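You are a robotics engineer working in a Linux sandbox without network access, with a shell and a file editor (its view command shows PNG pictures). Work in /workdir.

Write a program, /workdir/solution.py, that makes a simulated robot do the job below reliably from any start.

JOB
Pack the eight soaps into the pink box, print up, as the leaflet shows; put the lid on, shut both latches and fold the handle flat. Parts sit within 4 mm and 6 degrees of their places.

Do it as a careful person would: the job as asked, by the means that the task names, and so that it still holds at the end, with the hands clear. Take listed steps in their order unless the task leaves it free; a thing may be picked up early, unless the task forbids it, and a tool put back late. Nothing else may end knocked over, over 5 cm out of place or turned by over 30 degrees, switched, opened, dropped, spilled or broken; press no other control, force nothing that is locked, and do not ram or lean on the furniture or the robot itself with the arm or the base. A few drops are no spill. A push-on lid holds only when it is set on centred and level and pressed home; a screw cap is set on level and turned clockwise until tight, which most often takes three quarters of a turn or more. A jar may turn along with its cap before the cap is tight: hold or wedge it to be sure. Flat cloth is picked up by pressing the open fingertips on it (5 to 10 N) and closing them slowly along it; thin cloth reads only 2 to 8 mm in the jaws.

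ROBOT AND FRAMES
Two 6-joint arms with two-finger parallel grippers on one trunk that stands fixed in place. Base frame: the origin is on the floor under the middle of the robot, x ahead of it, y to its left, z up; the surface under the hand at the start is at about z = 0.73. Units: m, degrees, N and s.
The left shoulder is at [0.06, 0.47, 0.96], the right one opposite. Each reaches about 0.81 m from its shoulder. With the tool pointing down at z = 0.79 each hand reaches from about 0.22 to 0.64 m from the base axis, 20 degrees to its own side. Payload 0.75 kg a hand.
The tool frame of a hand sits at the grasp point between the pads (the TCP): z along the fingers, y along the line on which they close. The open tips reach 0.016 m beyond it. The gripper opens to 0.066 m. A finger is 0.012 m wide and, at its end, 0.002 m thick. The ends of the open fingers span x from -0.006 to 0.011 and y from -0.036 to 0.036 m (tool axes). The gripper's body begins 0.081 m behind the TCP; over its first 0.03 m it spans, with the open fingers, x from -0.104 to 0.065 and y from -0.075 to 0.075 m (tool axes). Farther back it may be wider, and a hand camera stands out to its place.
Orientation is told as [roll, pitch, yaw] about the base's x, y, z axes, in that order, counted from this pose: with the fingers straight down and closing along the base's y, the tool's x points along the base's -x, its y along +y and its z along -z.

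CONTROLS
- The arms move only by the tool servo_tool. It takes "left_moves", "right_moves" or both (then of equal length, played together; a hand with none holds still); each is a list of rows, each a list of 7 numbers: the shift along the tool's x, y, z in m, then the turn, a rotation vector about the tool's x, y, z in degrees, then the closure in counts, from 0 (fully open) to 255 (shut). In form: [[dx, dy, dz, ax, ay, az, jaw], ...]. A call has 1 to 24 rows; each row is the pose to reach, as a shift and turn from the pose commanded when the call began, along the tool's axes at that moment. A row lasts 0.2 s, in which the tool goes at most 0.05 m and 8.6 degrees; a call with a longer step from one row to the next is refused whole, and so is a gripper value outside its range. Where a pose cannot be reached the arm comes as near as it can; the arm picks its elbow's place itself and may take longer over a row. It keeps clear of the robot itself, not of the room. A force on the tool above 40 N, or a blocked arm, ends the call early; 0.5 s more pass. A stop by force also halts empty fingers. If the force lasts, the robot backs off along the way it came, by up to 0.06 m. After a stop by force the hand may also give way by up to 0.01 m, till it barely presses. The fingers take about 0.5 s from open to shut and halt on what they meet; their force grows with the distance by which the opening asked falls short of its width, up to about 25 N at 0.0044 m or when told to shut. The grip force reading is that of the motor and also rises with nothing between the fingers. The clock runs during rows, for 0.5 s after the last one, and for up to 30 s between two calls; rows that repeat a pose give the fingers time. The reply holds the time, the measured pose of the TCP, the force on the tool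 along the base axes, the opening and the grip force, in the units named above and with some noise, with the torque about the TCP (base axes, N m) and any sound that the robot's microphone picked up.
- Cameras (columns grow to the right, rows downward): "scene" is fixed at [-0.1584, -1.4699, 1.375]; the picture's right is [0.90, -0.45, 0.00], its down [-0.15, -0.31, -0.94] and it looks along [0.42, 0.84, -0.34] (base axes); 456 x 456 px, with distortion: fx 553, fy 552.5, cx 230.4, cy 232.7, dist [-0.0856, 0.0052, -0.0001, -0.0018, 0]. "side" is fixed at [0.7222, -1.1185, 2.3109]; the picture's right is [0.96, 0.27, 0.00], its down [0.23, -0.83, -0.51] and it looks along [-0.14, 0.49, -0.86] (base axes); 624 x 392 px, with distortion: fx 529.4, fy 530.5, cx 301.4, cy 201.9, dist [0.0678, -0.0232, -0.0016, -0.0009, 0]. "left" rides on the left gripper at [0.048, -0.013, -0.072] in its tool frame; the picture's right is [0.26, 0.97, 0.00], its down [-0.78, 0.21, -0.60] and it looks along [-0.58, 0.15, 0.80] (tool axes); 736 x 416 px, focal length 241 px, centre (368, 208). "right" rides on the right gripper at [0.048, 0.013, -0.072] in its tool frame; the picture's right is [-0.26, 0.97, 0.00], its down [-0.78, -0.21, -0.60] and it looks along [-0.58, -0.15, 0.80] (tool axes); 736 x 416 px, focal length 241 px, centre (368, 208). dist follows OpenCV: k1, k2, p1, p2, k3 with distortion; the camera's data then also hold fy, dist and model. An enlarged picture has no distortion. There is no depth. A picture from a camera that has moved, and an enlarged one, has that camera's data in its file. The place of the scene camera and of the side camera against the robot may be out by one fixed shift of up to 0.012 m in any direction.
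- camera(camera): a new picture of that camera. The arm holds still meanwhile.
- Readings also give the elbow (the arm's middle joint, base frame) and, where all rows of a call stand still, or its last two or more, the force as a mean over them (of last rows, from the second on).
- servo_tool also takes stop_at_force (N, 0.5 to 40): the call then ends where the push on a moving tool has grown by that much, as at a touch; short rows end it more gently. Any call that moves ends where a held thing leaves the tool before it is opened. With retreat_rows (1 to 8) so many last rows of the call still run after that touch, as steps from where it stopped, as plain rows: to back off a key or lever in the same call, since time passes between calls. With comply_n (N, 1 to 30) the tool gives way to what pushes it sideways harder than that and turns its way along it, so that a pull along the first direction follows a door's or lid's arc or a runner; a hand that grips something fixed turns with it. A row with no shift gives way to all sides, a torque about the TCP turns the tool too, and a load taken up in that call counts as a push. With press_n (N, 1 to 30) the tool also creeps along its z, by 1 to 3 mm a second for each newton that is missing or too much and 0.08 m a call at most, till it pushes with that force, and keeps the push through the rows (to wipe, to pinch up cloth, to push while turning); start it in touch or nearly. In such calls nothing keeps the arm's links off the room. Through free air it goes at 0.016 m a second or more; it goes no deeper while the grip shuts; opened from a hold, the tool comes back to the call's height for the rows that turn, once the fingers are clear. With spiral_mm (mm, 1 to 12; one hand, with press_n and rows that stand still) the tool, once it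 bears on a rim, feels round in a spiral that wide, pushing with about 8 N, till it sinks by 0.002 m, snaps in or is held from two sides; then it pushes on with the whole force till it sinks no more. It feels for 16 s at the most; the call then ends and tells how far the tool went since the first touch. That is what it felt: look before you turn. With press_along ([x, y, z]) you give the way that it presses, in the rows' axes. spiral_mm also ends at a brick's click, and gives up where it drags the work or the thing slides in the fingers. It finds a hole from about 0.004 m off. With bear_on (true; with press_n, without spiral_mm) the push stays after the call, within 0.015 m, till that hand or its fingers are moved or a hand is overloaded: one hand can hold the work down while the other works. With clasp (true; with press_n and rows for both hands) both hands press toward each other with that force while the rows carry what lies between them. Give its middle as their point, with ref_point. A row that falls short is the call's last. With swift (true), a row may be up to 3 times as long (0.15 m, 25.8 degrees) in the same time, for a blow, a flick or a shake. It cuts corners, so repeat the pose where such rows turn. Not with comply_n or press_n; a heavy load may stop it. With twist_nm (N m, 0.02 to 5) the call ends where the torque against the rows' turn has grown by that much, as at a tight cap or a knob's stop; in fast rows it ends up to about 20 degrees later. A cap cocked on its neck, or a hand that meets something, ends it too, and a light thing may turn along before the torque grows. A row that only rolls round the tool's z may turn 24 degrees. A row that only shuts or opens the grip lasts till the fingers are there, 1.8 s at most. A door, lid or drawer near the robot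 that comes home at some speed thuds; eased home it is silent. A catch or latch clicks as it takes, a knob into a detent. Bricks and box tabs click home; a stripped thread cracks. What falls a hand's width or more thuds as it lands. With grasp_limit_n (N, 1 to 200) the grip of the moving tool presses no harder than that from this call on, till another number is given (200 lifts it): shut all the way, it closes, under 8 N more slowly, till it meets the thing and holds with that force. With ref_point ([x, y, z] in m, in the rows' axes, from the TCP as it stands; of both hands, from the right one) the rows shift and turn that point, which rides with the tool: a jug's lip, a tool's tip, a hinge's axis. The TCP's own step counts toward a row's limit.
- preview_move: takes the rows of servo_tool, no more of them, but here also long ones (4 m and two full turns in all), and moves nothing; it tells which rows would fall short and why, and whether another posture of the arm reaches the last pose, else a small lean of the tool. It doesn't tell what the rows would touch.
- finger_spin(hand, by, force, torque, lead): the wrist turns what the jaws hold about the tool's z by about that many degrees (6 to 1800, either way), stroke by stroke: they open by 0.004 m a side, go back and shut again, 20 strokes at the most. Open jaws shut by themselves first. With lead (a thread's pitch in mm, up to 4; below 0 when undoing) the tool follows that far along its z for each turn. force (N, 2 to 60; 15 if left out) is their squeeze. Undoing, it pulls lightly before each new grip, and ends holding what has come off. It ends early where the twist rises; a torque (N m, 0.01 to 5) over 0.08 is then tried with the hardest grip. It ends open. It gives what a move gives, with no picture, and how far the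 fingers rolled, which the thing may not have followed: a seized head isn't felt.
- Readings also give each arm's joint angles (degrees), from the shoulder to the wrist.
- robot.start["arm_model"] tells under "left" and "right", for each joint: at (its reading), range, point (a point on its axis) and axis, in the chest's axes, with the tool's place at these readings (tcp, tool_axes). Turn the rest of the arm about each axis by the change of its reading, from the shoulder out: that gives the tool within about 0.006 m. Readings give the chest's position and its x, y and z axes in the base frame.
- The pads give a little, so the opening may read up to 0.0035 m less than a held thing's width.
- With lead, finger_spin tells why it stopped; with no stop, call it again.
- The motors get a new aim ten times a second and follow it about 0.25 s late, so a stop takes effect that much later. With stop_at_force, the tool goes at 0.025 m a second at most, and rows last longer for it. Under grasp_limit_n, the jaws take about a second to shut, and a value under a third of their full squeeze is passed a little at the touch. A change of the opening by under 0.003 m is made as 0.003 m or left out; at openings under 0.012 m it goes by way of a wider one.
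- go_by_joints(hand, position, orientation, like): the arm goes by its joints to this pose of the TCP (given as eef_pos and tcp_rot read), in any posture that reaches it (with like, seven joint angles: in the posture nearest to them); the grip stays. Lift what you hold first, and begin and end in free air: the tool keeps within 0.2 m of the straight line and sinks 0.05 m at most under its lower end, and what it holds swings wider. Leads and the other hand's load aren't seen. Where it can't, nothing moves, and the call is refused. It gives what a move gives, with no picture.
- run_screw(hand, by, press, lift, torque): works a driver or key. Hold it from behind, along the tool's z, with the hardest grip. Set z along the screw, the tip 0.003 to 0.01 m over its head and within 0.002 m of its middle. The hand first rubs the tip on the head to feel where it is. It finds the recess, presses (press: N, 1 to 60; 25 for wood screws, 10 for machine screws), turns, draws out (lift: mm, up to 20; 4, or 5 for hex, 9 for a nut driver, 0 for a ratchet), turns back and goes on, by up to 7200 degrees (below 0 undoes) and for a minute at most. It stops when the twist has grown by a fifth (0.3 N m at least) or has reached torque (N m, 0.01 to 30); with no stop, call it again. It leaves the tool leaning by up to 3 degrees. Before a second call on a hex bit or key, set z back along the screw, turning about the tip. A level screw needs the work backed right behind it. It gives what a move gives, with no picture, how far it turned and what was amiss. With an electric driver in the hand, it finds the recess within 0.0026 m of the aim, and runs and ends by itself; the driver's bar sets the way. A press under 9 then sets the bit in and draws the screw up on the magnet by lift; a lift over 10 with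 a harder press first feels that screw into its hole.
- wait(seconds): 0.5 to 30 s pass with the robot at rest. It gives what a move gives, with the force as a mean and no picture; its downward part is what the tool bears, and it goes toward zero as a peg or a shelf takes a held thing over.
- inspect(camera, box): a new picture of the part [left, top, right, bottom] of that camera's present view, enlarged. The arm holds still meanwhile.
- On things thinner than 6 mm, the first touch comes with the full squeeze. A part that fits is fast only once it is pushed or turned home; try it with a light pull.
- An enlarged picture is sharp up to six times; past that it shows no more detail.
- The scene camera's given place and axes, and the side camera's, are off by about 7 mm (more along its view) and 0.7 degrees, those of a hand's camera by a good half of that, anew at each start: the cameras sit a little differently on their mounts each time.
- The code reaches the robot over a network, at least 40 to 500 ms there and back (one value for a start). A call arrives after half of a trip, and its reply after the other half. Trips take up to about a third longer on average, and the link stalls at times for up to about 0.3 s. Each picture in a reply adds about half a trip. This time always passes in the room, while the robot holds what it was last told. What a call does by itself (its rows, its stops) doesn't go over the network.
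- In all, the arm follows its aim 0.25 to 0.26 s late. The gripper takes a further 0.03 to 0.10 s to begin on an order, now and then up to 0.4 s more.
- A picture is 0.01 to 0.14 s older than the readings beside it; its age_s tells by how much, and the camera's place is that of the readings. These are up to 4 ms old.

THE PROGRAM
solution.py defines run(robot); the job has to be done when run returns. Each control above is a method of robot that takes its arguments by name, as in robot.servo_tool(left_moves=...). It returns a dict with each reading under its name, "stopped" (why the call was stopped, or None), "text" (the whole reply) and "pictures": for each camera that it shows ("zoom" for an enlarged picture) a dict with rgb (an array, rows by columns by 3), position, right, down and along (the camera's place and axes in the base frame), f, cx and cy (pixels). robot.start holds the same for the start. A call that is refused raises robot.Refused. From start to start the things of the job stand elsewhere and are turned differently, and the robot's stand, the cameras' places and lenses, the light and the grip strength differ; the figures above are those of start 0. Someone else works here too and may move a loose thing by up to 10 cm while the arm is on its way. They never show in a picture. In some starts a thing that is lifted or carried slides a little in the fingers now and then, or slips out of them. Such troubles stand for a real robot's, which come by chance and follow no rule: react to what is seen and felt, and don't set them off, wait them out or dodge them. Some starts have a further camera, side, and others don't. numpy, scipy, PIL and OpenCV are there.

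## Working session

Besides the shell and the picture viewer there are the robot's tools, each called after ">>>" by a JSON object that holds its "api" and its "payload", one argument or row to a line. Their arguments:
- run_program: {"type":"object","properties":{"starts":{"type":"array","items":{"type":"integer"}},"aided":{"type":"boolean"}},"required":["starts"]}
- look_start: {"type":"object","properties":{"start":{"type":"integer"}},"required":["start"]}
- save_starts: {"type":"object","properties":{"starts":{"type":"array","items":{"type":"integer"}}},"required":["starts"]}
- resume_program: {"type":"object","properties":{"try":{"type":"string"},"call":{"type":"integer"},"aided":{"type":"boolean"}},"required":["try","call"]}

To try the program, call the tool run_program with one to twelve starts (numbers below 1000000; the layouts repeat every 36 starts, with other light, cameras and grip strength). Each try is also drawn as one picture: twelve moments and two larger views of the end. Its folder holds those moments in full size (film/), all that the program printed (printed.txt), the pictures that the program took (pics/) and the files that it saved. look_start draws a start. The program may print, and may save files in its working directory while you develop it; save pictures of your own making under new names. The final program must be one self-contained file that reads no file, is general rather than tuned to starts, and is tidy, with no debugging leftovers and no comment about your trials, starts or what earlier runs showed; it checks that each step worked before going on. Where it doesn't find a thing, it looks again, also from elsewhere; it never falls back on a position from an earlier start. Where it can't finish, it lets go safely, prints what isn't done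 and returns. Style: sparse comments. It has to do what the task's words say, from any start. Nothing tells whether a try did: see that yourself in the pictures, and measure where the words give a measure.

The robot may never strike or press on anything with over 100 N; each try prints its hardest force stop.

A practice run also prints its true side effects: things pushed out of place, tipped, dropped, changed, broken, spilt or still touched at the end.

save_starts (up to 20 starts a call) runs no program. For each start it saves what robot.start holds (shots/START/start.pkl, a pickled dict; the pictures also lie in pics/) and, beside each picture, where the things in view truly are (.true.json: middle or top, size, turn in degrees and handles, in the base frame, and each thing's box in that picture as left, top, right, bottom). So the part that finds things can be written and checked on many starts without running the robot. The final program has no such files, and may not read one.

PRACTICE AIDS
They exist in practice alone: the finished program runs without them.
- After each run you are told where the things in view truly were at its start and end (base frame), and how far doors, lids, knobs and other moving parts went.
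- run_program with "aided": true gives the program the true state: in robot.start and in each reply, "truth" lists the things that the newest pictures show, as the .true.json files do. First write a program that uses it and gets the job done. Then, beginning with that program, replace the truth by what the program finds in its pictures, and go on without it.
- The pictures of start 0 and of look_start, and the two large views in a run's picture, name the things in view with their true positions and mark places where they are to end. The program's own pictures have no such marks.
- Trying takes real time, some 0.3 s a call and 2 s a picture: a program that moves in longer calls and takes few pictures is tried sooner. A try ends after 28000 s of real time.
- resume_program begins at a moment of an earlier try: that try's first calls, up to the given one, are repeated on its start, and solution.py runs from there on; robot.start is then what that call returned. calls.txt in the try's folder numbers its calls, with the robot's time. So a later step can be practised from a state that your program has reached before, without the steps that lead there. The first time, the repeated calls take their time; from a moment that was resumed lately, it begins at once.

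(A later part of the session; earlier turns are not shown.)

```bash
cd /workdir/dev; cat src/a_core.py src/b_vision.py
```

```text
"""Pack eight soaps into the pink box, put the lid on, shut the latches, fold the handle."""
import base64
import itertools

import cv2
import numpy as np
from scipy.spatial.transform import Rotation

# ---------------------------------------------------------------- poses (4 x 4, or stacks of them)

DEG = np.pi / 180
TABLE = 0.73


def pose(p=(0, 0, 0), R=np.eye(3)):
    p, R = np.asarray(p, float), np.asarray(R)
    T = np.zeros(np.broadcast_shapes(p.shape[:-1], R.shape[:-2]) + (4, 4))
    T[..., :3, :3], T[..., :3, 3], T[..., 3, 3] = R, p, 1
    return T


def shift(x=0.0, y=0.0, z=0.0):
    return pose(np.stack(np.broadcast_arrays(x, y, z), -1))


def up(height):
    return shift(z=height)


def turn(axis, degrees):
    c, s = np.cos(degrees * DEG), np.sin(degrees * DEG)
    i, j = ((1, 2), (2, 0), (0, 1))['xyz'.index(axis)]
    T = np.tile(np.eye(4), np.shape(c) + (1, 1))
    T[..., i, i], T[..., i, j], T[..., j, i], T[..., j, j] = c, -s, s, c
    return T


def flat(x, y, yaw, z=TABLE):
    return shift(x, y, z) @ turn('z', yaw)


def inv(T):
    R = np.swapaxes(T[..., :3, :3], -1, -2)
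    return pose(-(R @ T[..., :3, 3:])[..., 0], R)


def apply(T, points):
    return np.asarray(points) @ np.swapaxes(T[..., :3, :3], -1, -2) + T[..., None, :3, 3]


def from_twist(twist):
    """Shift in m, then rotation vector in radians."""
    return pose(twist[..., :3], Rotation.from_rotvec(twist[..., 3:]).as_matrix())


def to_twist(T):
    return np.concatenate([T[..., :3, 3], Rotation.from_matrix(T[..., :3, :3]).as_rotvec()], -1)


def adjoint(T):
    R = T[:3, :3]
    return np.block([[R, np.cross(T[:3, 3], R.T).T], [np.zeros((3, 3)), R]])


def between(A, B, parts):
    """Poses at these parts of the straight way from A to B."""
    return A @ from_twist(np.outer(parts, to_twist(inv(A) @ B)))


def yaw_of(T):
    return np.arctan2(T[..., 1, 0], T[..., 0, 0]) / DEG


def tilt_of(T):
    return np.arccos(np.clip(T[..., 2, 2], -1, 1)) / DEG


def wrap(degrees, period=360):
    return (degrees + period / 2) % period - period / 2


def norm(v):
    return np.linalg.norm(v, axis=-1)


def unit(v):
    return v / (norm(v)[..., None] + 1e-12)


def spread(metres, degrees):
    return np.array([metres] * 3 + [degrees * DEG] * 3)


def grid(*axes):
    return np.stack(np.meshgrid(*axes, indexing='ij'), -1).reshape(-1, len(axes))


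# ---------------------------------------------------------------- the robot

HANDS = ('right', 'left')
SHOULDER = {'left': np.array([0.06, 0.47, 0.96]), 'right': np.array([0.06, -0.47, 0.96])}
UPPER_ARM, FOREARM, HAND = 0.3059, 0.3, 0.2
# Joints: azimuth, upper arm elevation, elbow bend, forearm roll, wrist bend, wrist roll.
JOINT_LOW = np.array([-110, 8, 6, -170, 10, -171])
JOINT_HIGH = np.array([110, 135, 150, 170, 123, 171])
STIFFNESS = np.array([3.3, 3.3, 0.65, 0.65])  # N m a degree, from the upper arm to the wrist bend
DOWN = pose(R=np.diag([-1.0, 1.0, -1.0]))
TIP = shift(0.0035, 0, 0.0156)
OPEN = 0.066


def joint_frames(hand, q):
    T, frames = pose(SHOULDER[hand]), []
    angles = np.moveaxis(q * [1, -1, 1, 1, 1, 1], -1, 0)
    for axis, angle, length in zip('zyyxyx', angles, (0, UPPER_ARM, FOREARM, 0, 0, HAND)):
        T = T @ turn(axis, angle)
        frames.append(T)
        T = T @ shift(length)
    return frames + [T @ turn('y', 90)]


def forward(hand, q):
    return joint_frames(hand, q)[-1]


def joints(hand, T):
    """Joint angles for a tool pose; beyond reach the elbow bend turns negative."""
    wrist = T[..., :3, 3] - HAND * T[..., :3, 2] - SHOULDER[hand]
    cos = (norm(wrist) ** 2 - UPPER_ARM ** 2 - FOREARM ** 2) / (2 * UPPER_ARM * FOREARM)
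    bend = np.arccos(np.clip(cos, -1, 1))
    azimuth = np.arctan2(wrist[..., 1], wrist[..., 0]) / DEG
    rise = (np.arctan2(wrist[..., 2], norm(wrist[..., :2]))
            + np.arctan2(FOREARM * np.sin(bend), UPPER_ARM + FOREARM * np.cos(bend))) / DEG
    M = inv(turn('z', azimuth) @ turn('y', bend / DEG - rise)) @ T @ turn('y', -90)
    return np.stack([azimuth, rise, bend / DEG - 100 * np.maximum(cos - 1, 0),
                     np.arctan2(M[..., 1, 0], -M[..., 2, 0]) / DEG,
                     np.arccos(np.clip(M[..., 0, 0], -1, 1)) / DEG,
                     np.arctan2(M[..., 0, 1], M[..., 0, 2]) / DEG], -1)


def joint_margin(q):
    return np.minimum(q - JOINT_LOW, JOINT_HIGH - q).min(-1)


def gravity_torques(hand, q, load):
    frames = joint_frames(hand, q)
    elbow, wrist, tool = (frames[i][..., :3, 3] for i in (2, 4, 6))
    gripper = (wrist + tool) / 2 - 0.01 * frames[6][..., :3, 0]
    torques = []
    for i, axis in ((1, 1), (2, 1), (3, 0), (4, 1)):
        masses = ((elbow, 1.0 * (i < 2)), (wrist, 1.0 * (i < 3)), (gripper, 0.9), (tool, load))
        moment = sum(mass * (place - frames[i][..., :3, 3]) for place, mass in masses)
        torques.append((np.cross(moment, [0, 0, -9.8]) * frames[i][..., :3, axis]).sum(-1))
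    return np.stack(torques, -1) * [-1, 1, 1, 1]


def bearing_down(hand, q):
    """How far each joint's command has to lead it for the tool to press down with one newton."""
    extra = np.zeros(q.shape)
    extra[..., 1:5] = (gravity_torques(hand, q, 1 / 9.8) - gravity_torques(hand, q, 0)) / STIFFNESS
    return extra


def finger_points(gap, heights=(0, 0.01, 0.02, 0.035, 0.057, 0.067)):
    """Corners of one finger's cross-sections at these heights over its tip, in the tool frame."""
    return np.array([[x, gap / 2 + y, 0.0156 - h] for h in heights
                     for x in (-0.0011 - 0.38 * h, 0.0079 + 0.21 * h + 0.3 * max(h - 0.035, 0))
                     for y in (0.09 * h, min(0.0023 + 0.42 * h, 0.028))])


# ---------------------------------------------------------------- the things

SOAP = {'red': np.array([0.113, 0.058, 0.035]), 'green': np.array([0.121, 0.060, 0.044]),
        'cream': np.array([0.113, 0.056, 0.030])}
NAMES = {kind: kind + ' soap' * (kind in SOAP) for kind in (*SOAP, 'box', 'lid', 'leaflet')}
MASS = {'red': 0.202, 'green': 0.28, 'cream': 0.165, 'lid': 0.2}

# The box's frame lies in the middle of its foot, the lid's in the middle of its lower edge,
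# a soap's in the middle of its printed face; x runs along each. Outlines are half length,
# half width and corner radius.
BOX_HEIGHT, BOX_FLOOR, SKIRT = 0.15, 0.003, 0.0157
RIM_OUT, RIM_IN = np.array([0.1462, 0.095, 0.0384]), np.array([0.1354, 0.084, 0.0287])
FOOT_OUT, FOOT_IN = np.array([0.1157, 0.0666, 0.021]), np.array([0.1141, 0.0647, 0.019])
BRACKET = np.array([0.1606, 0.0459, 0.137])
LID_OUT, LID_SEAT = np.array([0.1513, 0.1, 0.0425]), 0.139


def outline_distance(points, outline):
    q = np.abs(points[..., :2]) - outline[..., :2] + outline[..., 2:]
    return norm(np.maximum(q, 0)) + np.minimum(q.max(-1), 0) - outline[..., 2]


def outline_points(outline, z, along=18, across=8, corner=5):
    """Points and outward normals round a rounded rectangle."""
    a, b, r = outline
    angles = (np.arange(4 * corner) + 0.5) / corner * np.pi / 2
    rows = [[np.sign(c) * (a - r) + r * c, np.sign(s) * (b - r) + r * s, z, c, s, 0]
            for c, s in zip(np.cos(angles), np.sin(angles))]
    for s in (1, -1):
        rows += [[t * (a - r), s * b, z, 0, s, 0] for t in np.linspace(-1, 1, along)]
        rows += [[s * a, t * (b - r), z, s, 0, 0] for t in np.linspace(-1, 1, across)]
    return np.hsplit(np.array(rows), 2)


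def block_corners(low, high):
    return grid(*zip(low, high))


# ---------------------------------------------------------------- pictures

PRINT_CELL = 0.001
PRINTS = {kind: cv2.imdecode(np.frombuffer(base64.b64decode(text), np.uint8), 0).astype(np.float32)
          for kind, text in PRINT_PICTURES.items()}
# Glare on the film begins at these multiples of the wrapper's own brightness.
GLARE = {'red': 2.25, 'green': 2.25, 'cream': 1.3}


def blur(image, sigma):
    return cv2.GaussianBlur(image, (0, 0), sigma)


def sample(image, pixels):
    maps = (pixels - 0.5).astype(np.float32).reshape(-1, pixels.shape[-2], 2)
    return cv2.remap(image, maps, None, cv2.INTER_LINEAR).reshape(pixels.shape[:-1] + image.shape[2:])


class View:
    """A hand camera's picture. Poses given to the fitting functions are in this camera's frame."""

    def __init__(self, picture, balance=1.0):
        self.rgb = blur(np.minimum(picture['rgb'] * (balance / np.min(balance)), 255).astype(np.float32), 0.6)
        self.grey = self.rgb.mean(2)
        self.f, self.centre = picture['f'], np.array([picture['cx'], picture['cy']])
        self.free = np.zeros(self.grey.shape, np.float32)
        self.free[4:-4, 4:-4] = 1

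    def project(self, points):
        return points[..., :2] / np.maximum(points[..., 2:], 0.004) * self.f + self.centre

    def hide(self, points, margin=4):
        points = points[points[:, 2] > 0.01]
        if len(points) < 3:
            return
        hull = cv2.convexHull(np.round(self.project(points)).astype(np.int32))
        cv2.fillConvexPoly(self.free, hull, 0)
        cv2.polylines(self.free, [hull], True, 0, 2 * margin)

    def hide_fingers(self, mount, gap):
        for side in (1, -1):
            self.hide(apply(inv(mount), finger_points(gap, (0, 0.057, 0.072, 0.086)) * [1, side, 1]))

    def rectify(self, image, T, shape, cell):
        """The x-y plane of T as a picture with x to the right and y down, and where it is seen."""
        rows, columns = ((np.arange(n) - (n - 1) / 2) * cell for n in shape)
        points = rows[:, None, None] * T[:3, 1] + columns[:, None] * T[:3, 0] + T[:3, 3]
        pixels = self.project(points)
        coarse = 0.4 * cell * self.f / max(T[2, 3], 0.05)
        seen = (sample(self.free, pixels) > 0.99) & (points[..., 2] > 0.02)
        return sample(blur(image, coarse) if coarse > 0.6 else image, pixels), seen.astype(np.float32)


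class Sighting:
    """A thing's pose in the camera frame, with the information on a twist applied before it."""

    def __init__(self, T, information, match, seen):
        self.T, self.information, self.match, self.seen = T, information, match, seen


# ---------------------------------------------------------------- colours

NEUTRAL = 0.4


def ramp(value, low, high):
    return np.clip((value - low) / (high - low), 0, 1)


def redness(rgb):
    return (rgb[..., 0] - rgb[..., 1]) / (rgb[..., 0] + rgb[..., 1] + 10)


def yellowness(rgb):
    return (rgb[..., 1] - rgb[..., 2]) / (rgb[..., 1] + rgb[..., 2] + 10)


def blueness(rgb):
    return (rgb[..., 2] - rgb[..., 0]) / (rgb[..., 2] + rgb[..., 0] + 10)


def pinkness(rgb):
    return np.exp(-((redness(rgb) - 0.15) / 0.095) ** 4)


def washed_out(rgb):
    return ramp(rgb[..., 0], 240, 250)


def colour_map(view, kind):
    red, yellow = redness(view.rgb), yellowness(view.rgb)
    if kind == 'box':
        return pinkness(view.rgb) * ramp(-yellow, -0.08, -0.04)
    level = np.percentile(view.grey[view.free == view.free.max()], 35)
    bright = ramp(view.grey / level, 1.1, 1.4) * ramp(-np.abs(red), -0.09, -0.06)
    # White print and glare count neither for nor against a coloured wrapper.
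    if kind == 'red':
        return np.maximum(ramp(red, 0.08, 0.22), NEUTRAL * bright)
    if kind == 'green':
        return np.maximum(ramp(yellow - red, 0.06, 0.14) * ramp(-red, -0.015, 0.015), NEUTRAL * bright)
    return bright * ramp(yellow, 0.01, 0.045) if kind == 'cream' else bright


def find_blobs(view, camera, kind, half, z, count, margin=0.012, cell=0.005):
    """Likely places (x, y, yaw, score) of a rectangle of this colour at height z, best first."""
    middle = np.array([0.55, -0.22])
    shape = (int(1.6 / cell) | 1, int(0.9 / cell) | 1)
    colour, seen = view.rectify(colour_map(view, kind), inv(camera) @ shift(*middle, z), shape, cell)
    colour = (colour - NEUTRAL) * seen
    n = int((norm(half) + margin) / cell) + 1
    cells = grid(*[np.arange(-n, n + 1) * cell] * 2)[:, ::-1]
    yaws, scores = np.arange(0, 180, 7.5), []
    for yaw in yaws:
        outside = (np.abs(cells @ turn('z', yaw)[:2, :2]) - half).max(1).reshape(2 * n + 1, -1)
        kernel = np.where(outside < 0, 1, -0.5 * (outside < margin)) / (outside < 0).sum()
        scores.append(cv2.filter2D(colour, -1, kernel.astype(np.float32), borderType=cv2.BORDER_CONSTANT))
    best, turns, found = np.max(scores, 0), np.argmax(scores, 0), []
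    while len(found) < count and best.max() > 0.15:
        row, column = np.unravel_index(best.argmax(), shape)
        place = middle + (np.array([column, row]) - (np.array(shape[::-1]) - 1) / 2) * cell
        found.append((*place, yaws[turns[row, column]], best.max()))
        cv2.circle(best, (int(column), int(row)), int(1.8 * half[1] / cell), 0, -1)
    return found


# ---------------------------------------------------------------- soaps, by their print

def print_detail(patch, seen, sigma):
    def mean(image, s):
        return blur(image * seen, s) / (blur(seen, s) + 1e-3)

    detail = mean(patch, sigma) - mean(patch, 3.5 * sigma)
    energy = mean(detail ** 2, 9)
    return detail / np.sqrt(energy + 0.3 * energy[seen > 0].mean() + 1e-3)


def search_print(view, kind, T, reach, turns):
    """The poses near T at which the print fits best, one for each turn, best first."""
    cell = 2 * PRINT_CELL
    model = cv2.resize(PRINTS[kind], None, fx=0.5, fy=0.5, interpolation=cv2.INTER_AREA)
    model = print_detail(model, np.ones_like(model), 0.9)
    n, found = int(reach / cell), []
    for angle in turns:
        turned = T @ turn('z', angle)
        patch, seen = view.rectify(view.grey, turned, np.add(model.shape, 2 * n), cell)
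        if seen.sum() > 0.25 * model.size:
            scores = cv2.matchTemplate(print_detail(patch, seen, 0.9) * seen, model, cv2.TM_CCORR)
            _, score, _, (column, row) = cv2.minMaxLoc(scores)
            found.append((score, turned @ shift((column - n) * cell, (row - n) * cell)))
    return [T for _, T in sorted(found, key=lambda item: -item[0])]


def fit_print(view, kind, T):
    model = PRINTS[kind]
    rows, columns = ((np.arange(n) - (n - 1) / 2) * PRINT_CELL for n in model.shape)
    points = grid(rows, columns, [0.0])[:, [1, 0, 2]]
    finest = max(0.8, 0.7 * norm(T[:3, 3]) / view.f / PRINT_CELL)
    for sigma in (2.5, 2.5, 2, 2, 1.5, 1.5, 1, 1, 0, 0, 0):
        sigma = max(sigma, finest)
        patch, seen = view.rectify(view.grey, T, model.shape, PRINT_CELL)
        if seen.any():
            glare = blur(patch, 1) > GLARE[kind] * np.percentile(patch[seen > 0], 25)
            seen *= blur(glare * seen, 2) < 0.12
        weight = cv2.erode(seen, np.ones((3, 3)), borderValue=0).ravel()
        if weight.mean() < 0.2:
            return None
        wanted, got = print_detail(model, seen, sigma), print_detail(patch, seen, sigma)
        down, right = np.gradient((wanted + got) / 2, PRINT_CELL)
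        ray = points - inv(T)[:3, 3]
        slope = np.c_[right.ravel(), down.ravel()]
        slope = np.c_[slope, -(slope * ray[:, :2]).sum(1) / ray[:, 2]]
        J = np.c_[slope, np.cross(points, slope)]
        error = (wanted - got).ravel()
        robust = weight / (1 + blur((wanted - got) ** 2, 2).ravel() / 0.25)
        information = J.T * robust @ J / (10 * sigma ** 2 * (error ** 2 @ robust / robust.sum() + 0.02))
        normal = J.T * robust @ J + np.diag(spread(0.002, 1.5 if sigma > 1.8 else 4) ** -2)
        T = T @ from_twist(np.linalg.solve(normal, J.T @ (robust * error)))
    wanted, got = wanted.ravel() * weight, got.ravel() * weight
    back = adjoint(inv(T))
    return Sighting(T, back.T @ information @ back, wanted @ got / (norm(wanted) * norm(got)), weight.mean())


def see_soap(view, kind, T, reach=0.012, turns=(-8, -4, 0, 4, 8), tries=2):
    for guess in search_print(view, kind, T, reach, turns)[:tries]:
        sighting = fit_print(view, kind, guess)
        if sighting and 0.4 < sighting.match < 0.85:
            sighting = fit_print(view, kind, sighting.T)
        as_expected = sighting and (np.abs(to_twist(inv(T) @ sighting.T)) < spread(0.003, 4)).all()
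        if sighting and sighting.match > (0.45 if as_expected else 0.6):
            return sighting
    return None


# ---------------------------------------------------------------- fingers, box and lid, by their edges

def edge_pixels(view, T, points, along, outward):
    pixels = view.project(apply(T, points))
    normals = unit(view.project(apply(T, points + 1e-4 * along)) - pixels)[:, ::-1] * [1, -1]
    side = ((view.project(apply(T, points + 1e-4 * outward)) - pixels) * normals).sum(1)
    return pixels, normals * np.sign(side)[:, None]


def find_edges(view, pixels, normals, radius, rate):
    """How far along its normal the edge lies from each pixel, and how clear it is."""
    steps = np.arange(-radius - 2, radius + 2.01, 0.5)
    line = pixels[:, None] + steps[:, None] * normals[:, None]
    tangents = (normals[:, ::-1] * [1, -1])[:, None]
    profile = np.mean([sample(view.rgb, line + k * tangents) for k in (-3, -1.5, 0, 1.5, 3)], 0)
    slope, steps, each = norm(profile[:, 5:-3] - profile[:, 3:-5]), steps[4:-4], np.arange(len(pixels))
    score = rate(profile[:, :-8], profile[:, 8:]) * np.sqrt(slope / (slope.max(1, keepdims=True) + 1e-6))
    k = np.clip((score * np.exp(-0.5 * (steps / radius) ** 2)).argmax(1), 3, len(steps) - 4)
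    clear = score[each, k]
    k = k - 2 + np.argmax([slope[each, k + i] for i in range(-2, 3)], 0)
    a, b, c = (slope[each, k + i] for i in (-1, 0, 1))
    offsets = steps[k] + 0.5 * np.clip(0.5 * (a - c) / np.minimum(a - 2 * b + c, -1e-6), -1, 1)
    return offsets, clear * (sample(view.free, pixels + offsets[:, None] * normals) > 0.99)


def fit_edges(view, T, edges, radii, prior=spread(0.02, 5)):
    """edges(eye) gives the visible points, their directions along and outward, and a rating of colours."""
    moved = np.zeros(6)
    for radius in radii:
        points, along, outward, rate = edges(inv(T)[:3, 3])
        pixels, normals = edge_pixels(view, T, points, along, outward)
        offsets, clear = find_edges(view, pixels, normals, radius, rate)
        shown = (sample(view.free, pixels) > 0.99) & (apply(T, points)[:, 2] > 0.02)
        used = shown & (clear > 0.25)
        if used.sum() < 12:
            return None
        targets, normals = (pixels + offsets[:, None] * normals)[used], normals[used]
        for _ in range(5):
            P = apply(T, points[used])
            error = ((targets - view.project(P)) * normals).sum(1)
            slope = np.c_[normals, -(normals * P[:, :2]).sum(1) / P[:, 2]] * view.f / P[:, 2:]
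            J = np.c_[slope, np.cross(P, slope)]
            weight = 1 / (1 + (error / max(0.5, radius / 4 - 0.3)) ** 2)
            information = J.T * weight @ J
            step = np.linalg.solve(information + np.diag(prior ** -2.0), J.T @ (weight * error) - moved / prior ** 2)
            T, moved = from_twist(step) @ T, moved + step
    return Sighting(T, information, (np.abs(error) < 1).sum() / shown.sum(), shown.mean())


def pink_edge(inner, outer):
    return pinkness(inner) * ramp(np.abs(redness(inner) - redness(outer)), 0, 0.1)


def brighter(a, b):
    return np.log((a.sum(-1) + 10) / (b.sum(-1) + 10))


def finger_edges(gap):
    lines = (((0.00856, 0.0023, 0.01555), (0.01587, 0.01735, -0.02), np.linspace(0.08, 0.7, 10)),
             ((0.0079, -0.0001, 0.01555), (-0.00114, -0.0001, 0.01555), np.linspace(0.3, 0.75, 5)),
             ((-0.00114, -0.0001, 0.01555), (-0.02105, 0.0054, -0.04), np.linspace(0.08, 0.9, 12)))
    points = np.vstack([a + np.outer(parts, np.subtract(b, a)) for a, b, parts in lines])
    along = np.vstack([np.tile(np.subtract(b, a), (len(parts), 1)) for a, b, parts in lines])
    one = (points + [0, gap / 2, 0], along, points - [0, 0.008, -0.015])
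    both = [np.vstack([v, v * [1, -1, 1]]) for v in one]
    return lambda eye: (*both, lambda inner, outer: ramp(brighter(outer, inner), 0, 0.5))


def see_fingers(view, mount, gap):
    edges = finger_edges(gap)
    points, along, outward, _ = edges(None)
    T = inv(mount)
    normals = edge_pixels(view, T, points, along, outward)[1]
    shifts = grid(*[np.arange(-0.013, 0.0131, 0.001)] * 3)
    pixels = view.project(apply(T, points) + shifts[:, None])
    light = np.log(blur(view.grey, 1.5) + 5)
    score = np.clip(sample(light, pixels + 3 * normals) - sample(light, pixels - 3 * normals), -0.2, 0.35)
    return fit_edges(view, pose(shifts[score.sum(1).argmax()]) @ T, edges, (6, 4, 3, 3), spread(0.006, 0.3))


def box_edges(eye):
    def ray_at(points, z):
        return points + (eye - points) * (z - points[:, 2:]) / (eye[2] - points[:, 2:] + 1e-9)

    def facing(points, outward):
        return (unit(eye - points) * outward).sum(1)

    top, opening = outline_points(RIM_OUT, BOX_HEIGHT), outline_points(RIM_IN, BOX_HEIGHT)
    skirt, foot = outline_points(RIM_OUT, BOX_HEIGHT - SKIRT), outline_points(FOOT_OUT, 0.001)
    ends = grid([1, -1], np.linspace(-0.8, 0.8, 6), [1]) * BRACKET
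    bracket = ends, np.sign(ends) * [1, 0, 0]
    parts = ((opening, np.full(len(opening[0]), True)),
             (top, facing(*top) < 0),
             (skirt, (facing(*skirt) > 0.02) & (facing(*skirt) < 0.2) & (np.abs(skirt[0][:, 1]) > 0.065)),
             (foot, (facing(*foot) > 0.2) & (np.abs(foot[0][:, 1]) > 0.065)
              & (outline_distance(ray_at(foot[0], BOX_HEIGHT - SKIRT), RIM_OUT) > 0.004)),
             (bracket, (facing(*bracket) < 0) & (outline_distance(ray_at(ends, BOX_HEIGHT), RIM_OUT) > 0.003)))
    points, outward = (np.vstack([part[i][visible] for part, visible in parts]) for i in (0, 1))
    is_opening = (np.arange(len(points)) < len(opening[0]))[:, None]

    def rate(inner, outer):
        return np.where(is_opening, np.maximum(pinkness(outer), washed_out(outer)) * ramp(brighter(outer, inner), 0, 0.2),
                        np.maximum(pink_edge(inner, outer), washed_out(inner) * ramp(brighter(inner, outer), 0, 0.25)))

    return points, np.cross([0, 0, 1], outward), outward, rate


LID_PROFILE = np.array([[0, 0], [0, 0.0107], [0.0009, 0.0127], [0.002, 0.0135]])


def lid_edges(eye):
    points, outward = outline_points(LID_OUT, 0, 36, corner=8)
    rays = unit(eye - points)
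    near = (rays * outward).sum(1)
    keep = (np.abs(points[:, 1]) > 0.052) & ((near > 0.2) | (rays[:, 2] > 0.25))
    points, outward, near = points[keep], outward[keep], near[keep]
    rings = points - LID_PROFILE[:, None, :1] * outward + LID_PROFILE[:, None, 1:] * [0, 0, 1]
    outermost = (((rings - eye) * outward).sum(-1) / np.maximum(eye[2] - rings[..., 2], 0.01)).argmax(0) * (near < 0)

    def rate(inner, outer):
        contrast = np.maximum(ramp(brighter(inner, outer), 0, 0.25), ramp(redness(outer) - redness(inner), 0.03, 0.1))
        return contrast * ramp(-redness(inner), -0.09, -0.05)

    return (rings[outermost, np.arange(len(points))], np.cross([0, 0, 1], outward),
            outward - np.outer(near, [0, 0, 1]), rate)


def wall_edges(eye):
    """The foot of the box and the upright outlines of its corners, where the lid and the latches don't hide them."""
    foot, outward = outline_points(FOOT_IN + 0.0033, 0, 0, 0, 30)
    rising = outline_points(RIM_IN + 0.0026, BOX_HEIGHT, 0, 0, 30)[0] - foot
    shown = ((eye - foot) * np.cross(np.cross([0, 0, 1], outward), rising)).sum(1) > 0
    turning, parts = np.flatnonzero(shown != np.roll(shown, 1)), np.linspace(0.1, 0.8, 15)
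    corners = np.repeat(turning, len(parts))
    upright = foot[corners] + np.tile(parts, len(turning))[:, None] * rising[corners], rising[corners], outward[corners]
    foot, outward = outline_points(FOOT_IN + 0.0028, 0.0019, 8, 7, 2)
    near = (unit(eye - foot) * outward).sum(1) > 0.2
    level = foot[near], np.cross([0, 0, 1], outward[near]), outward[near] - [0, 0, 1]
    points, along, outward = (np.vstack(pair) for pair in zip(upright, level))
    x, y, z = np.abs(ray := np.linspace(points, eye, 80)).transpose(2, 0, 1)
    hidden = (((outline_distance(ray, LID_OUT) < 0.004) & (np.abs(z - 0.146) < 0.016))
              | ((np.abs(x - 0.165) < 0.024) & (y < 0.035) & (np.abs(z - 0.126) < 0.031))
              | ((x < 0.165) & (y < 0.049) & (np.abs(z - 0.128) < 0.012))).any(0)
    return points[~hidden], along[~hidden], outward[~hidden], pink_edge


def latch_edges(eye):
    """The dark gaps over and under the bar that carries a latch, and the end of its hanging flap, seen level."""
    lines = np.array([[0.1574, 0, 0.1379], [0.1541, 0, 0.1302], [0.1687, 0, 0.1026]]) * [np.sign(eye[0]), 1, 1]
    points = (lines[:, None] + grid([0], np.linspace(-0.025, 0.025, 8 * (eye[2] < 0.16)), [0])).reshape(-1, 3)

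    def rate(inner, outer):
        return np.where(points[:, 2:] > 0.12, pinkness(inner) * ramp(brighter(inner, outer), 0, 0.3),
                        pink_edge(outer, inner) * ramp(-redness(inner), -0.09, -0.05))

    return points, np.zeros_like(points) + [0, 1, 0], (points - [0, 0, 0.134]) * [0, 0, 1], rate


def closed_edges(eye):
    """The box with its lid on."""
    seat = np.array([0, 0, LID_SEAT])
    points, *rest = lid_edges(eye - seat)
    *edges, rates = zip((points + seat, *rest), wall_edges(eye), latch_edges(eye))
    part = np.repeat([0, 1, 2], [len(points) for points in edges[0]])[:, None]
    return (*map(np.vstack, edges), lambda inner, outer: np.choose(part, [rate(inner, outer) for rate in rates]))


def search_outline(view, T, edges, reach=54):
    """T shifted across the picture to where the edges fit best."""
    points, along, outward, rate = edges(inv(T)[:3, 3])
    if not len(points):
        return T
    pixels, normals = edge_pixels(view, T, points, along, outward)
    shifts = grid(*[np.arange(-reach, reach + 1, 2)] * 2)
    pixels, across = pixels[:, None] + shifts, 3 * normals[:, None]
    score = rate(sample(view.rgb, pixels - across), sample(view.rgb, pixels + across)) * sample(view.free, pixels)
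    return shift(*shifts[score.sum(0).argmax()] * np.median(apply(T, points)[:, 2]) / view.f) @ T


def see_outline(view, T, edges, radii=(12, 8, 6, 4, 3, 3), match=0.5):
    sighting = fit_edges(view, T, edges, radii)
    return sighting if sighting and sighting.match > match else None


def follow_outline(view, T, edges):
    """The best fit of an outline near T; long edges alone also fit when it is shifted along them."""
    best = see_outline(view, T, edges, (6, 4, 3, 3))
    for along in (0, None, 0.016, -0.016):
        if best and best.match > 0.93:
            break
        start = search_outline(view, T, edges) if along is None else T @ shift(along)
        best = see_outline(view, start, edges, match=best.match + 0.03 if best else 0.5) or best
    return best


def see_nearest(view, T, edges):
    """The fit of an outline that is nearest to T, since edges behind the thing may fit as well."""
    fits = [see_outline(view, T, edges, (16, 12, 8, 6, 4, 3, 3)[start:]) for start in (4, 2, 0)]
    return max(filter(None, fits), key=lambda fit: fit.match - 0.08 * fits.index(fit), default=None)
```

```bash
cd /workdir/dev; cat src/c_world.py src/d_room.py src/e_arm.py
```

```text
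# ---------------------------------------------------------------- where things and hands truly are

# An arm's errors: joint offsets, sag under gravity, the tool's and the shoulder's seat, and a
# part that wanders with the posture.
ERROR_SPREAD = np.r_[1.5, 2, 2, 3, 3, 3.5, 0.15, 0.3, 1.5, 1.5,
                     spread(0.003, 1), spread(0.004, 0.4), spread(0.0007, 0.15)]
ERRORS = len(ERROR_SPREAD)


def true_tool(hand, q, error, load):
    bent = q + error[..., :6]
    bent[..., 1:5] += error[..., 6:10] * (gravity_torques(hand, q, load) + [10, -4, 0, 0])
    seat = pose(SHOULDER[hand]) @ from_twist(error[..., 16:22]) @ pose(-SHOULDER[hand])
    return seat @ forward(hand, bent) @ from_twist(error[..., 10:16] + error[..., 22:])


class Thing:
    def __init__(self, kind, slots):
        self.kind, self.name, self.slots = kind, NAMES[kind], slots
        self.z = self.table_z = TABLE + (SOAP[kind][2] if kind in SOAP else 0)
        self.lean = self.slot = None
        self.found = self.known = self.packed = False


class Estimate:
    """A Kalman filter over both arms' errors and the place (x, y, yaw) of each thing."""

    def __init__(self):
        self.x, self.P = np.zeros(2 * ERRORS), np.diag(np.tile(ERROR_SPREAD, 2) ** 2)
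        self.slots = {hand: np.arange(ERRORS) + i * ERRORS for i, hand in enumerate(HANDS)}
        self.last_joints = {hand: np.zeros(6) for hand in HANDS}

    def new_thing(self, kind):
        self.x, self.P = np.pad(self.x, (0, 3)), np.pad(self.P, (0, 3))
        return Thing(kind, np.arange(len(self.x) - 3, len(self.x)))

    def put(self, thing, T, z=None, doubt=(0.1, 0.1, 30)):
        self.x[thing.slots] = T[0, 3], T[1, 3], yaw_of(T)
        self.P[thing.slots] = self.P[:, thing.slots] = 0
        self.loosen(thing, doubt)
        thing.z, thing.lean = z or thing.z, None

    def loosen(self, thing, doubt):
        self.P[thing.slots, thing.slots] += np.square(doubt)

    def pose(self, thing):
        level = flat(*self.x[thing.slots], thing.z)
        return level if thing.lean is None else level @ thing.lean

    def tool(self, hand, q, load):
        return true_tool(hand, q, self.x[self.slots[hand]], load)

    def joints(self, hand, T, load):
        """The joint readings at which the tool truly is at T."""
        aim = T
        for _ in range(4):
            q = joints(hand, aim)
            q[..., 2] = np.maximum(q[..., 2], 1)
            aim = forward(hand, q) @ inv(self.tool(hand, q, load)) @ T
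        return joints(hand, aim)

    def follow(self, hand, q):
        kept = np.exp(-norm((q - self.last_joints[hand]) / [40, 40, 40, 80, 80, 120]))
        slots = self.slots[hand][-6:]
        self.x[slots] *= kept
        self.P[slots] *= kept
        self.P[:, slots] *= kept
        self.P[slots, slots] += (1 - kept ** 2) * ERROR_SPREAD[-6:] ** 2
        self.last_joints[hand] = q

    def doubt_arm(self, hand, doubt):
        slots = self.slots[hand][-6:]
        self.P[slots, slots] += doubt ** 2

    def update(self, thing, view, sighting, limit=35):
        """Takes in a sighting; False if it doesn't fit the thing lying level where it was."""
        slots = np.r_[self.slots[view.hand], thing.slots]
        carry = adjoint(sighting.T)
        noise = (np.linalg.inv(sighting.information + np.diag(spread(0.1, 30) ** -2))
                 + carry * spread(0.0004, 0.4 if thing.kind in SOAP else 0.1) ** 2 @ carry.T)
        x, step = self.x, 1e-5
        for _ in range(4):
            trial = x[slots] + step * np.eye(len(slots) + 1)[:, 1:]
            camera = true_tool(view.hand, view.q, trial[:, :ERRORS], view.load) @ view.mount
            miss = to_twist(sighting.T @ inv(flat(*trial[:, ERRORS:].T, thing.z)) @ camera)
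            H = (miss[0] - miss[1:]).T / step
            news = miss[0] + H @ (x - self.x)[slots]
            shared = self.P[:, slots] @ H.T
            trust = np.linalg.inv(H @ shared[slots] + noise)
            x = self.x + shared @ trust @ news
        self.surprise = news @ trust @ news  # DEBUG
        if news @ trust @ news > limit:
            return False
        self.x, self.P = x, self.P - shared @ trust @ shared.T
        self.P = (self.P + self.P.T) / 2
        return True


# ---------------------------------------------------------------- clearances

# Each thing as upright prisms: half length, half width, corner radius, bottom, top.
PRISMS = {kind: [(length / 2 + 0.004, width / 2, 0.002, -height, 0)] for kind, (length, width, height) in SOAP.items()}
PRISMS['lid'] = [(*LID_OUT, 0, 0.021), (0.161, 0.038, 0, 0, 0.018), (0.058, 0.005, 0, 0, 0.057)]
PRISMS['box'] = [(0.123, 0.073, 0.026, 0, 0.048), (0.134, 0.083, 0.032, 0.055, 0.13), (*RIM_OUT, 0.132, BOX_HEIGHT),
                 (0.165, 0.046, 0, 0.095, 0.14)]
PRISMS['leaflet'] = [(0.08, 0.215, 0, 0, 0.3)]
LEANING = turn('y', 27) @ shift(0.08)


def prism_points(a, b, r, bottom, top):
    ring = outline_points((a, b, r), 0, int(2 * a / 0.03) + 2, int(2 * b / 0.03) + 2, 2 if r > 0.01 else 1)[0]
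    inner = grid(*(np.linspace(-c, c, int(2 * c / 0.05) + 2)[1:-1] for c in (a, b)), [bottom])
    return np.vstack([ring + [0, 0, bottom], ring + [0, 0, top], inner])


BODY = {kind: np.vstack([prism_points(*prism) for prism in prisms]) for kind, prisms in PRISMS.items()}
# With what the box overhangs, and the room that the lid needs to be lifted.
SPACE = {**BODY, 'box': np.vstack([BODY['box'], BODY['box'][BODY['box'][:, 2] > 0.135] * [1, 1, 0.1]]),
         'lid': np.vstack([BODY['lid'], prism_points(0.161, 0.038, 0, 0.1, 0.135), prism_points(*LID_OUT, 0.1, 0.135)])}


def gripper_points(gap):
    # Lower edges of the finger rail and of the two cameras: x, y and height over the tips.
    edges = (((-0.018, 0.02, 0.09), (-0.018, 0.075, 0.09), 5), ((0.018, 0.02, 0.09), (0.018, 0.075, 0.09), 5),
             ((0.018, 0.075, 0.115), (-0.018, 0.075, 0.115), 2), ((0.05, 0.016, 0.089), (0.065, 0.016, 0.101), 2),
             ((0.065, 0.016, 0.115), (0.065, 0.016, 0.13), 2), ((-0.102, 0.022, 0.111), (-0.06, 0.022, 0.131), 5),
             ((-0.111, 0.022, 0.132), (-0.09, 0.022, 0.155), 2), ((0.032, 0.025, 0.14), (0.032, 0.025, 0.26), 4),
             ((-0.032, 0.025, 0.16), (-0.032, 0.025, 0.26), 3))
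    body = np.vstack([np.linspace(*edge) for edge in edges]) * [1, 1, -1] + [0, 0, TIP[2, 3]]
    half = np.vstack([finger_points(gap), body])
    return np.vstack([half, half * [1, -1, 1]])


def gaps(layout, points):
    """The least distance of each cloud of points to each thing of a layout {thing: pose}."""
    result = []
    for thing, T in layout.items():
        local = apply(inv(T), points)
        least = 1.0
        for *outline, bottom, top in PRISMS[thing.kind]:
            out = outline_distance(local, np.array(outline))
            over = np.maximum(bottom - local[..., 2], local[..., 2] - top)
            distance = np.hypot(np.maximum(out, 0), np.maximum(over, 0)) + np.minimum(np.maximum(out, over), 0)
            least = np.minimum(least, distance.min(-1))
        result.append(least)
    return np.stack(result, -1)


def body_gap(hand, q, points):
    """The least distance of the tool's points to the two steps round the robot's base that it keeps out of."""
    x, _, z = np.moveaxis(apply(forward(hand, q), points), -1, 0)
    return np.minimum(np.maximum(x - 0.17, z - 0.84), np.maximum(x - 0.15, z - 0.92)).min(-1)


def wall_gap(points):
    """The least distance to the walls of each cloud of points that reaches into the box, in the box's frame."""
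    height = np.minimum(points[..., 2:] / BOX_HEIGHT, 1)
    inside = -outline_distance(points, FOOT_IN + height * (RIM_IN - FOOT_IN))
    over = points[..., 2] - BOX_HEIGHT
    return np.where((inside > 0) & (over > 0), np.hypot(inside, over), np.maximum(inside, over)).min(-1)


def without(layout, *things):
    return {thing: T for thing, T in layout.items() if thing not in things}


def grip_pose(tilt, offset=0.0, depth=0.014):
    """The tool in a thing's frame: tips this far along x and under the top, pointing toward x by tilt."""
    return shift(offset, 0, -depth) @ turn('y', -tilt) @ DOWN @ inv(TIP)


# ---------------------------------------------------------------- moving an arm

# How far each joint's command has to lead it, going up and going down, and how much that varies.
LEAD = np.array([[0.2, 1.6, 0.5, 0.1, 0.2, 0.4], [-0.2, -0.6, -0.4, -0.5, -0.3, -0.1]])
LEAD_RANGE = np.array([1.1, 1.5, 1.3, 1.5, 1.0, 1.3])


class Setback(Exception):
    """A step didn't work, or found things changed."""


def camera_mount(hand):
    side = 1 if hand == 'right' else -1
    axes = [[-0.256 * side, 0.9667, 0], [-0.7758, -0.2054 * side, -0.5966], [-0.5768, -0.1528 * side, 0.8025]]
    return pose((0.0483, 0.0129 * side, -0.0722), Rotation.from_matrix(np.transpose(axes)).as_matrix())


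def camera_place(picture):
    return pose(picture['position'], np.c_[picture['right'], picture['down'], picture['along']])


class Arm:
    def __init__(self, robot, hand, estimate):
        self.robot, self.hand, self.estimate = robot, hand, estimate
        self.mount, self.balance = camera_mount(hand), 1.0
        self.held, self.grasp, self.opening, self.clicked = None, None, OPEN, False
        self.lead, self.adrift = LEAD.copy(), False
        self.read(robot.start)
        self.command, self.learnt_at, self.given_mount = self.q, self.q, camera_mount(hand)
        self.given_mount[:, 3] = (inv(forward(hand, self.q)) @ camera_place(robot.start['pictures'][hand]))[:, 3]

    @property
    def load(self):
        return MASS[self.held.kind] if self.held else 0.0

    @property
    def tool(self):
        return self.estimate.tool(self.hand, self.q, self.load)

    @property
    def pressed(self):
        return norm(self.force) > 15

    def joints_for(self, T):
        return self.estimate.joints(self.hand, T, self.load)

    def points(self):
        own = gripper_points(self.gap)
        return np.vstack([own, apply(self.grasp, BODY[self.held.kind])]) if self.held else own

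    def room(self, T, layout):
        """The least distance of the hand at T to the things and to the robot's body."""
        return min(gaps(layout, apply(T, self.points())).min(), body_gap(self.hand, self.joints_for(T), self.points()))

    def read(self, reply):
        R = Rotation.from_euler('xyz', reply[self.hand + '_tcp_rot'], degrees=True).as_matrix()
        self.q = joints(self.hand, pose(reply[self.hand + '_eef_pos'], R @ DOWN[:3, :3]))
        self.gap, self.posture = reply[self.hand + '_finger_gap'], reply[self.hand + '_joint angles']
        self.force = np.array(reply[self.hand + '_contact_force'])
        self.clicked |= 'click' in reply.get('text', '')
        self.adrift |= 'out of reach' in reply.get('text', '')

    def play(self, commands, **options):
        """Runs through these commanded joint angles, one a row."""
        jaw = float(np.clip(255 * (1 - self.opening / OPEN), 0, 255))
        for first in range(0, len(commands), 24):
            part = np.array(commands[first:first + 24])
            steps = to_twist(inv(forward(self.hand, self.command)) @ forward(self.hand, part)) / spread(1, 1)
            reply = self.robot.servo_tool(**{self.hand + '_moves': [[*map(float, s), jaw] for s in steps]}, **options)
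            self.read(reply)
            self.command = part[-1]
            if reply['stopped'] or np.abs(self.command - self.q).max() > 25:
                self.command = self.q
                raise Setback(f'the {self.hand} arm was stopped')

    def take_bearings(self):
        """Rows count from the commanded pose, which is no longer known once a row has fallen short."""
        T = forward(self.hand, self.q)
        angles = Rotation.from_matrix((T @ DOWN)[:3, :3]).as_euler('xyz', degrees=True)
        self.command, self.adrift = self.q, False
        self.read(self.robot.go_by_joints(hand=self.hand, position=T[:3, 3].tolist(), orientation=angles.tolist(),
                                          like=list(self.posture)))

    def rows(self, corners, step, dwell=False):
        """Rows through these joint angles that ease in and out of each."""
        rows, corners = [], np.clip(corners, JOINT_LOW + [0, 1, 0, 0, 0, 0], JOINT_HIGH + 2)
        for a, b in zip([self.command, *corners], corners):
            for n in itertools.count(1):
                parts = np.linspace(0, 1, n + 1)
                way = a + np.outer(0.3 * parts + 0.35 * (1 - np.cos(np.pi * parts)), b - a)
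                T = forward(self.hand, way)
                moves = to_twist(inv(T[:-1]) @ T[1:])
                if norm(moves[:, :3]).max() < step and norm(moves[:, 3:]).max() < min(8, 250 * step) * DEG:
                    break
            rows += list(way[1:]) + [b] * dwell
        return rows + [b] * (not dwell)

    def go(self, way, step=0.02, learn=True, dwell=False):
        """Moves through these joint readings, leading each joint by what its friction takes."""
        way, commands = [self.q, *way], [self.command]
        for a, b in zip(way, way[1:]):
            lead = np.where(np.abs(b - a) > 0.06, np.where(b > a, *self.lead), commands[-1] - b)
            commands.append(b + lead)
        self.play(self.rows(commands[1:], step, dwell))
        if learn and not (self.pressed or self.adrift):
            change = way[-1] - way[-2]
            correction = 0.8 * (self.command - self.q - np.where(change > 0, *self.lead))
            used = np.array([change > 0.06, change < -0.06])
            # Far from where they were learnt, both leads of a joint are off alike.
            self.lead += correction * (used | (used.any(0) & (np.abs(self.q - self.learnt_at).max() > 12)))
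            self.lead, self.learnt_at = np.clip(self.lead, LEAD - LEAD_RANGE, LEAD + LEAD_RANGE), self.q

    def press(self, T, force):
        """Moves to a pose on a surface, bearing down on it with this force."""
        q = self.joints_for(T)
        extra = force * bearing_down(self.hand, q)
        rising = np.where(np.abs(q - self.q) > 1, q > self.q, extra > 0)
        self.play(self.rows([q + extra + np.where(rising, *self.lead)], 0.01))

    def line(self, *targets, step=0.02, learn=False):
        """Moves straight to each of these true poses in turn."""
        way = []
        for a, b in zip([self.tool, *targets], targets):
            count = int(norm(a[:3, 3] - b[:3, 3]) / 0.04) + 1
            way += list(self.joints_for(between(a, b, np.arange(1, count + 1) / count)))
        if joint_margin(np.array(way)).min() < -3:
            raise Setback(f'the {self.hand} arm cannot reach')
        self.go(way, step, learn)

    def miss(self, T, point=TIP):
        """How far this point of the tool is from where it would be at T, in base axes."""
        return (self.tool @ point)[:3, 3] - (T @ point)[:3, 3]

    def settle(self, T, point=TIP, across=0.0008, upright=0.003, tries=6):
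        """Brings a point of the tool onto its place; the other joints make up for the sticky shoulder."""
        for _ in range(tries):
            miss, turned = self.miss(T, point), norm(to_twist(inv(T) @ self.tool)[3:]) / DEG
            if norm(miss[:2]) < across and abs(miss[2]) < upright and turned < 1.2:
                return True
            if self.pressed:
                break
            wanted = self.joints_for(T)
            at = self.estimate.tool(self.hand, wanted + np.eye(7)[:, 1:] * 0.01, self.load) @ point
            J = np.c_[at[1:, :3, 3] - at[0, :3, 3], to_twist(inv(at[0]) @ at[1:])[:, 3:]].T / 0.01
            J /= np.array([across, across, upright, *[1.2 * DEG] * 3])[:, None]
            error, best = self.q - wanted, None
            for free in itertools.product((False, True), repeat=6):
                free, left = np.array(free), error.copy()
                if free.any():
                    left[free] = -np.linalg.lstsq(J[:, free], J[:, ~free] @ error[~free], rcond=None)[0]
                scatter = norm(J.T) * [0.05, 0.25, 0.12, 0.15, 0.12, 0.15] * free
                cost = norm(J @ left) ** 2 + norm(scatter) ** 2
                if best is None or cost < best[0]:
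                    best = cost, wanted + left
            if np.abs(best[1] - self.q).max() <= 0.06:
                break
            self.go([best[1]])
        return norm(self.miss(T, point)[:2]) < 2 * across

    def raised(self, q, height):
        T = shift(z=height) @ forward(self.hand, q)
        wrist = T[:3, 3] - HAND * T[:3, 2] - SHOULDER[self.hand]
        room = np.sqrt(0.595 ** 2 - wrist[2] ** 2)
        T[:2, 3] -= unit(wrist[:2]) * max(norm(wrist[:2]) - room, 0)
        return np.clip(joints(self.hand, T), JOINT_LOW, JOINT_HIGH) if height else q

    def travel(self, T, layout):
        """Goes to T by the lowest way that clears the things of the layout."""
        goal, points, best = self.joints_for(T), self.points(), None
        if joint_margin(goal) < -3:
            raise Setback(f'the {self.hand} arm cannot reach')
        for up, down in sorted(itertools.product((0, 0.03, 0.06, 0.1, 0.14, 0.19, 0.25), repeat=2), key=sum):
            corners = [self.q, self.raised(self.q, up), self.raised(goal, down), goal]
            way = np.vstack([np.linspace(a, b, int(np.abs(b - a).max() / 2.5) + 2) for a, b in zip(corners, corners[1:])])
            tools = self.estimate.tool(self.hand, way, self.load)
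            clouds = apply(tools, points)
            room = np.c_[gaps(layout, clouds), clouds[..., 2].min(1) - TABLE, body_gap(self.hand, way, points)]
            need = 0.025
            for end in (0, -1):
                away = norm(clouds - clouds[end])[:, ::8].max(1) - np.abs(tools[:, 2, 3] - tools[end, 2, 3])
                need = np.minimum(need, room[end] - 0.002 + 0.3 * np.maximum(away - 0.03, 0)[:, None])
            slack = (room - need).min()
            if best is None or slack > best[0]:
                best = slack, [b for a, b in zip(corners, corners[1:]) if b is not a]
            if slack >= 0:
                break
        if best[0] < -0.02:
            raise Setback(f'the {self.hand} arm finds no clear way')
        if self.adrift:
            self.take_bearings()
        self.go(best[1], 0.03 if self.held else 0.045, dwell=True)

    def fingers(self, opening, **options):
        self.opening = opening
        self.play([self.command] * 3, **options)

    def picture(self):
        for _ in range(3):
            before = self.tool
            picture = self.robot.camera(camera=self.hand)['pictures'][self.hand]
            self.q = joints(self.hand, camera_place(picture) @ inv(self.given_mount))
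            if (np.abs(to_twist(inv(before) @ self.tool)) < spread(0.0007, 0.2)).all():
                break
        view = View(picture, self.balance)
        view.hand, view.q, view.load, view.mount = self.hand, self.q, self.load, self.mount
        self.estimate.follow(self.hand, self.q)
        return view
```

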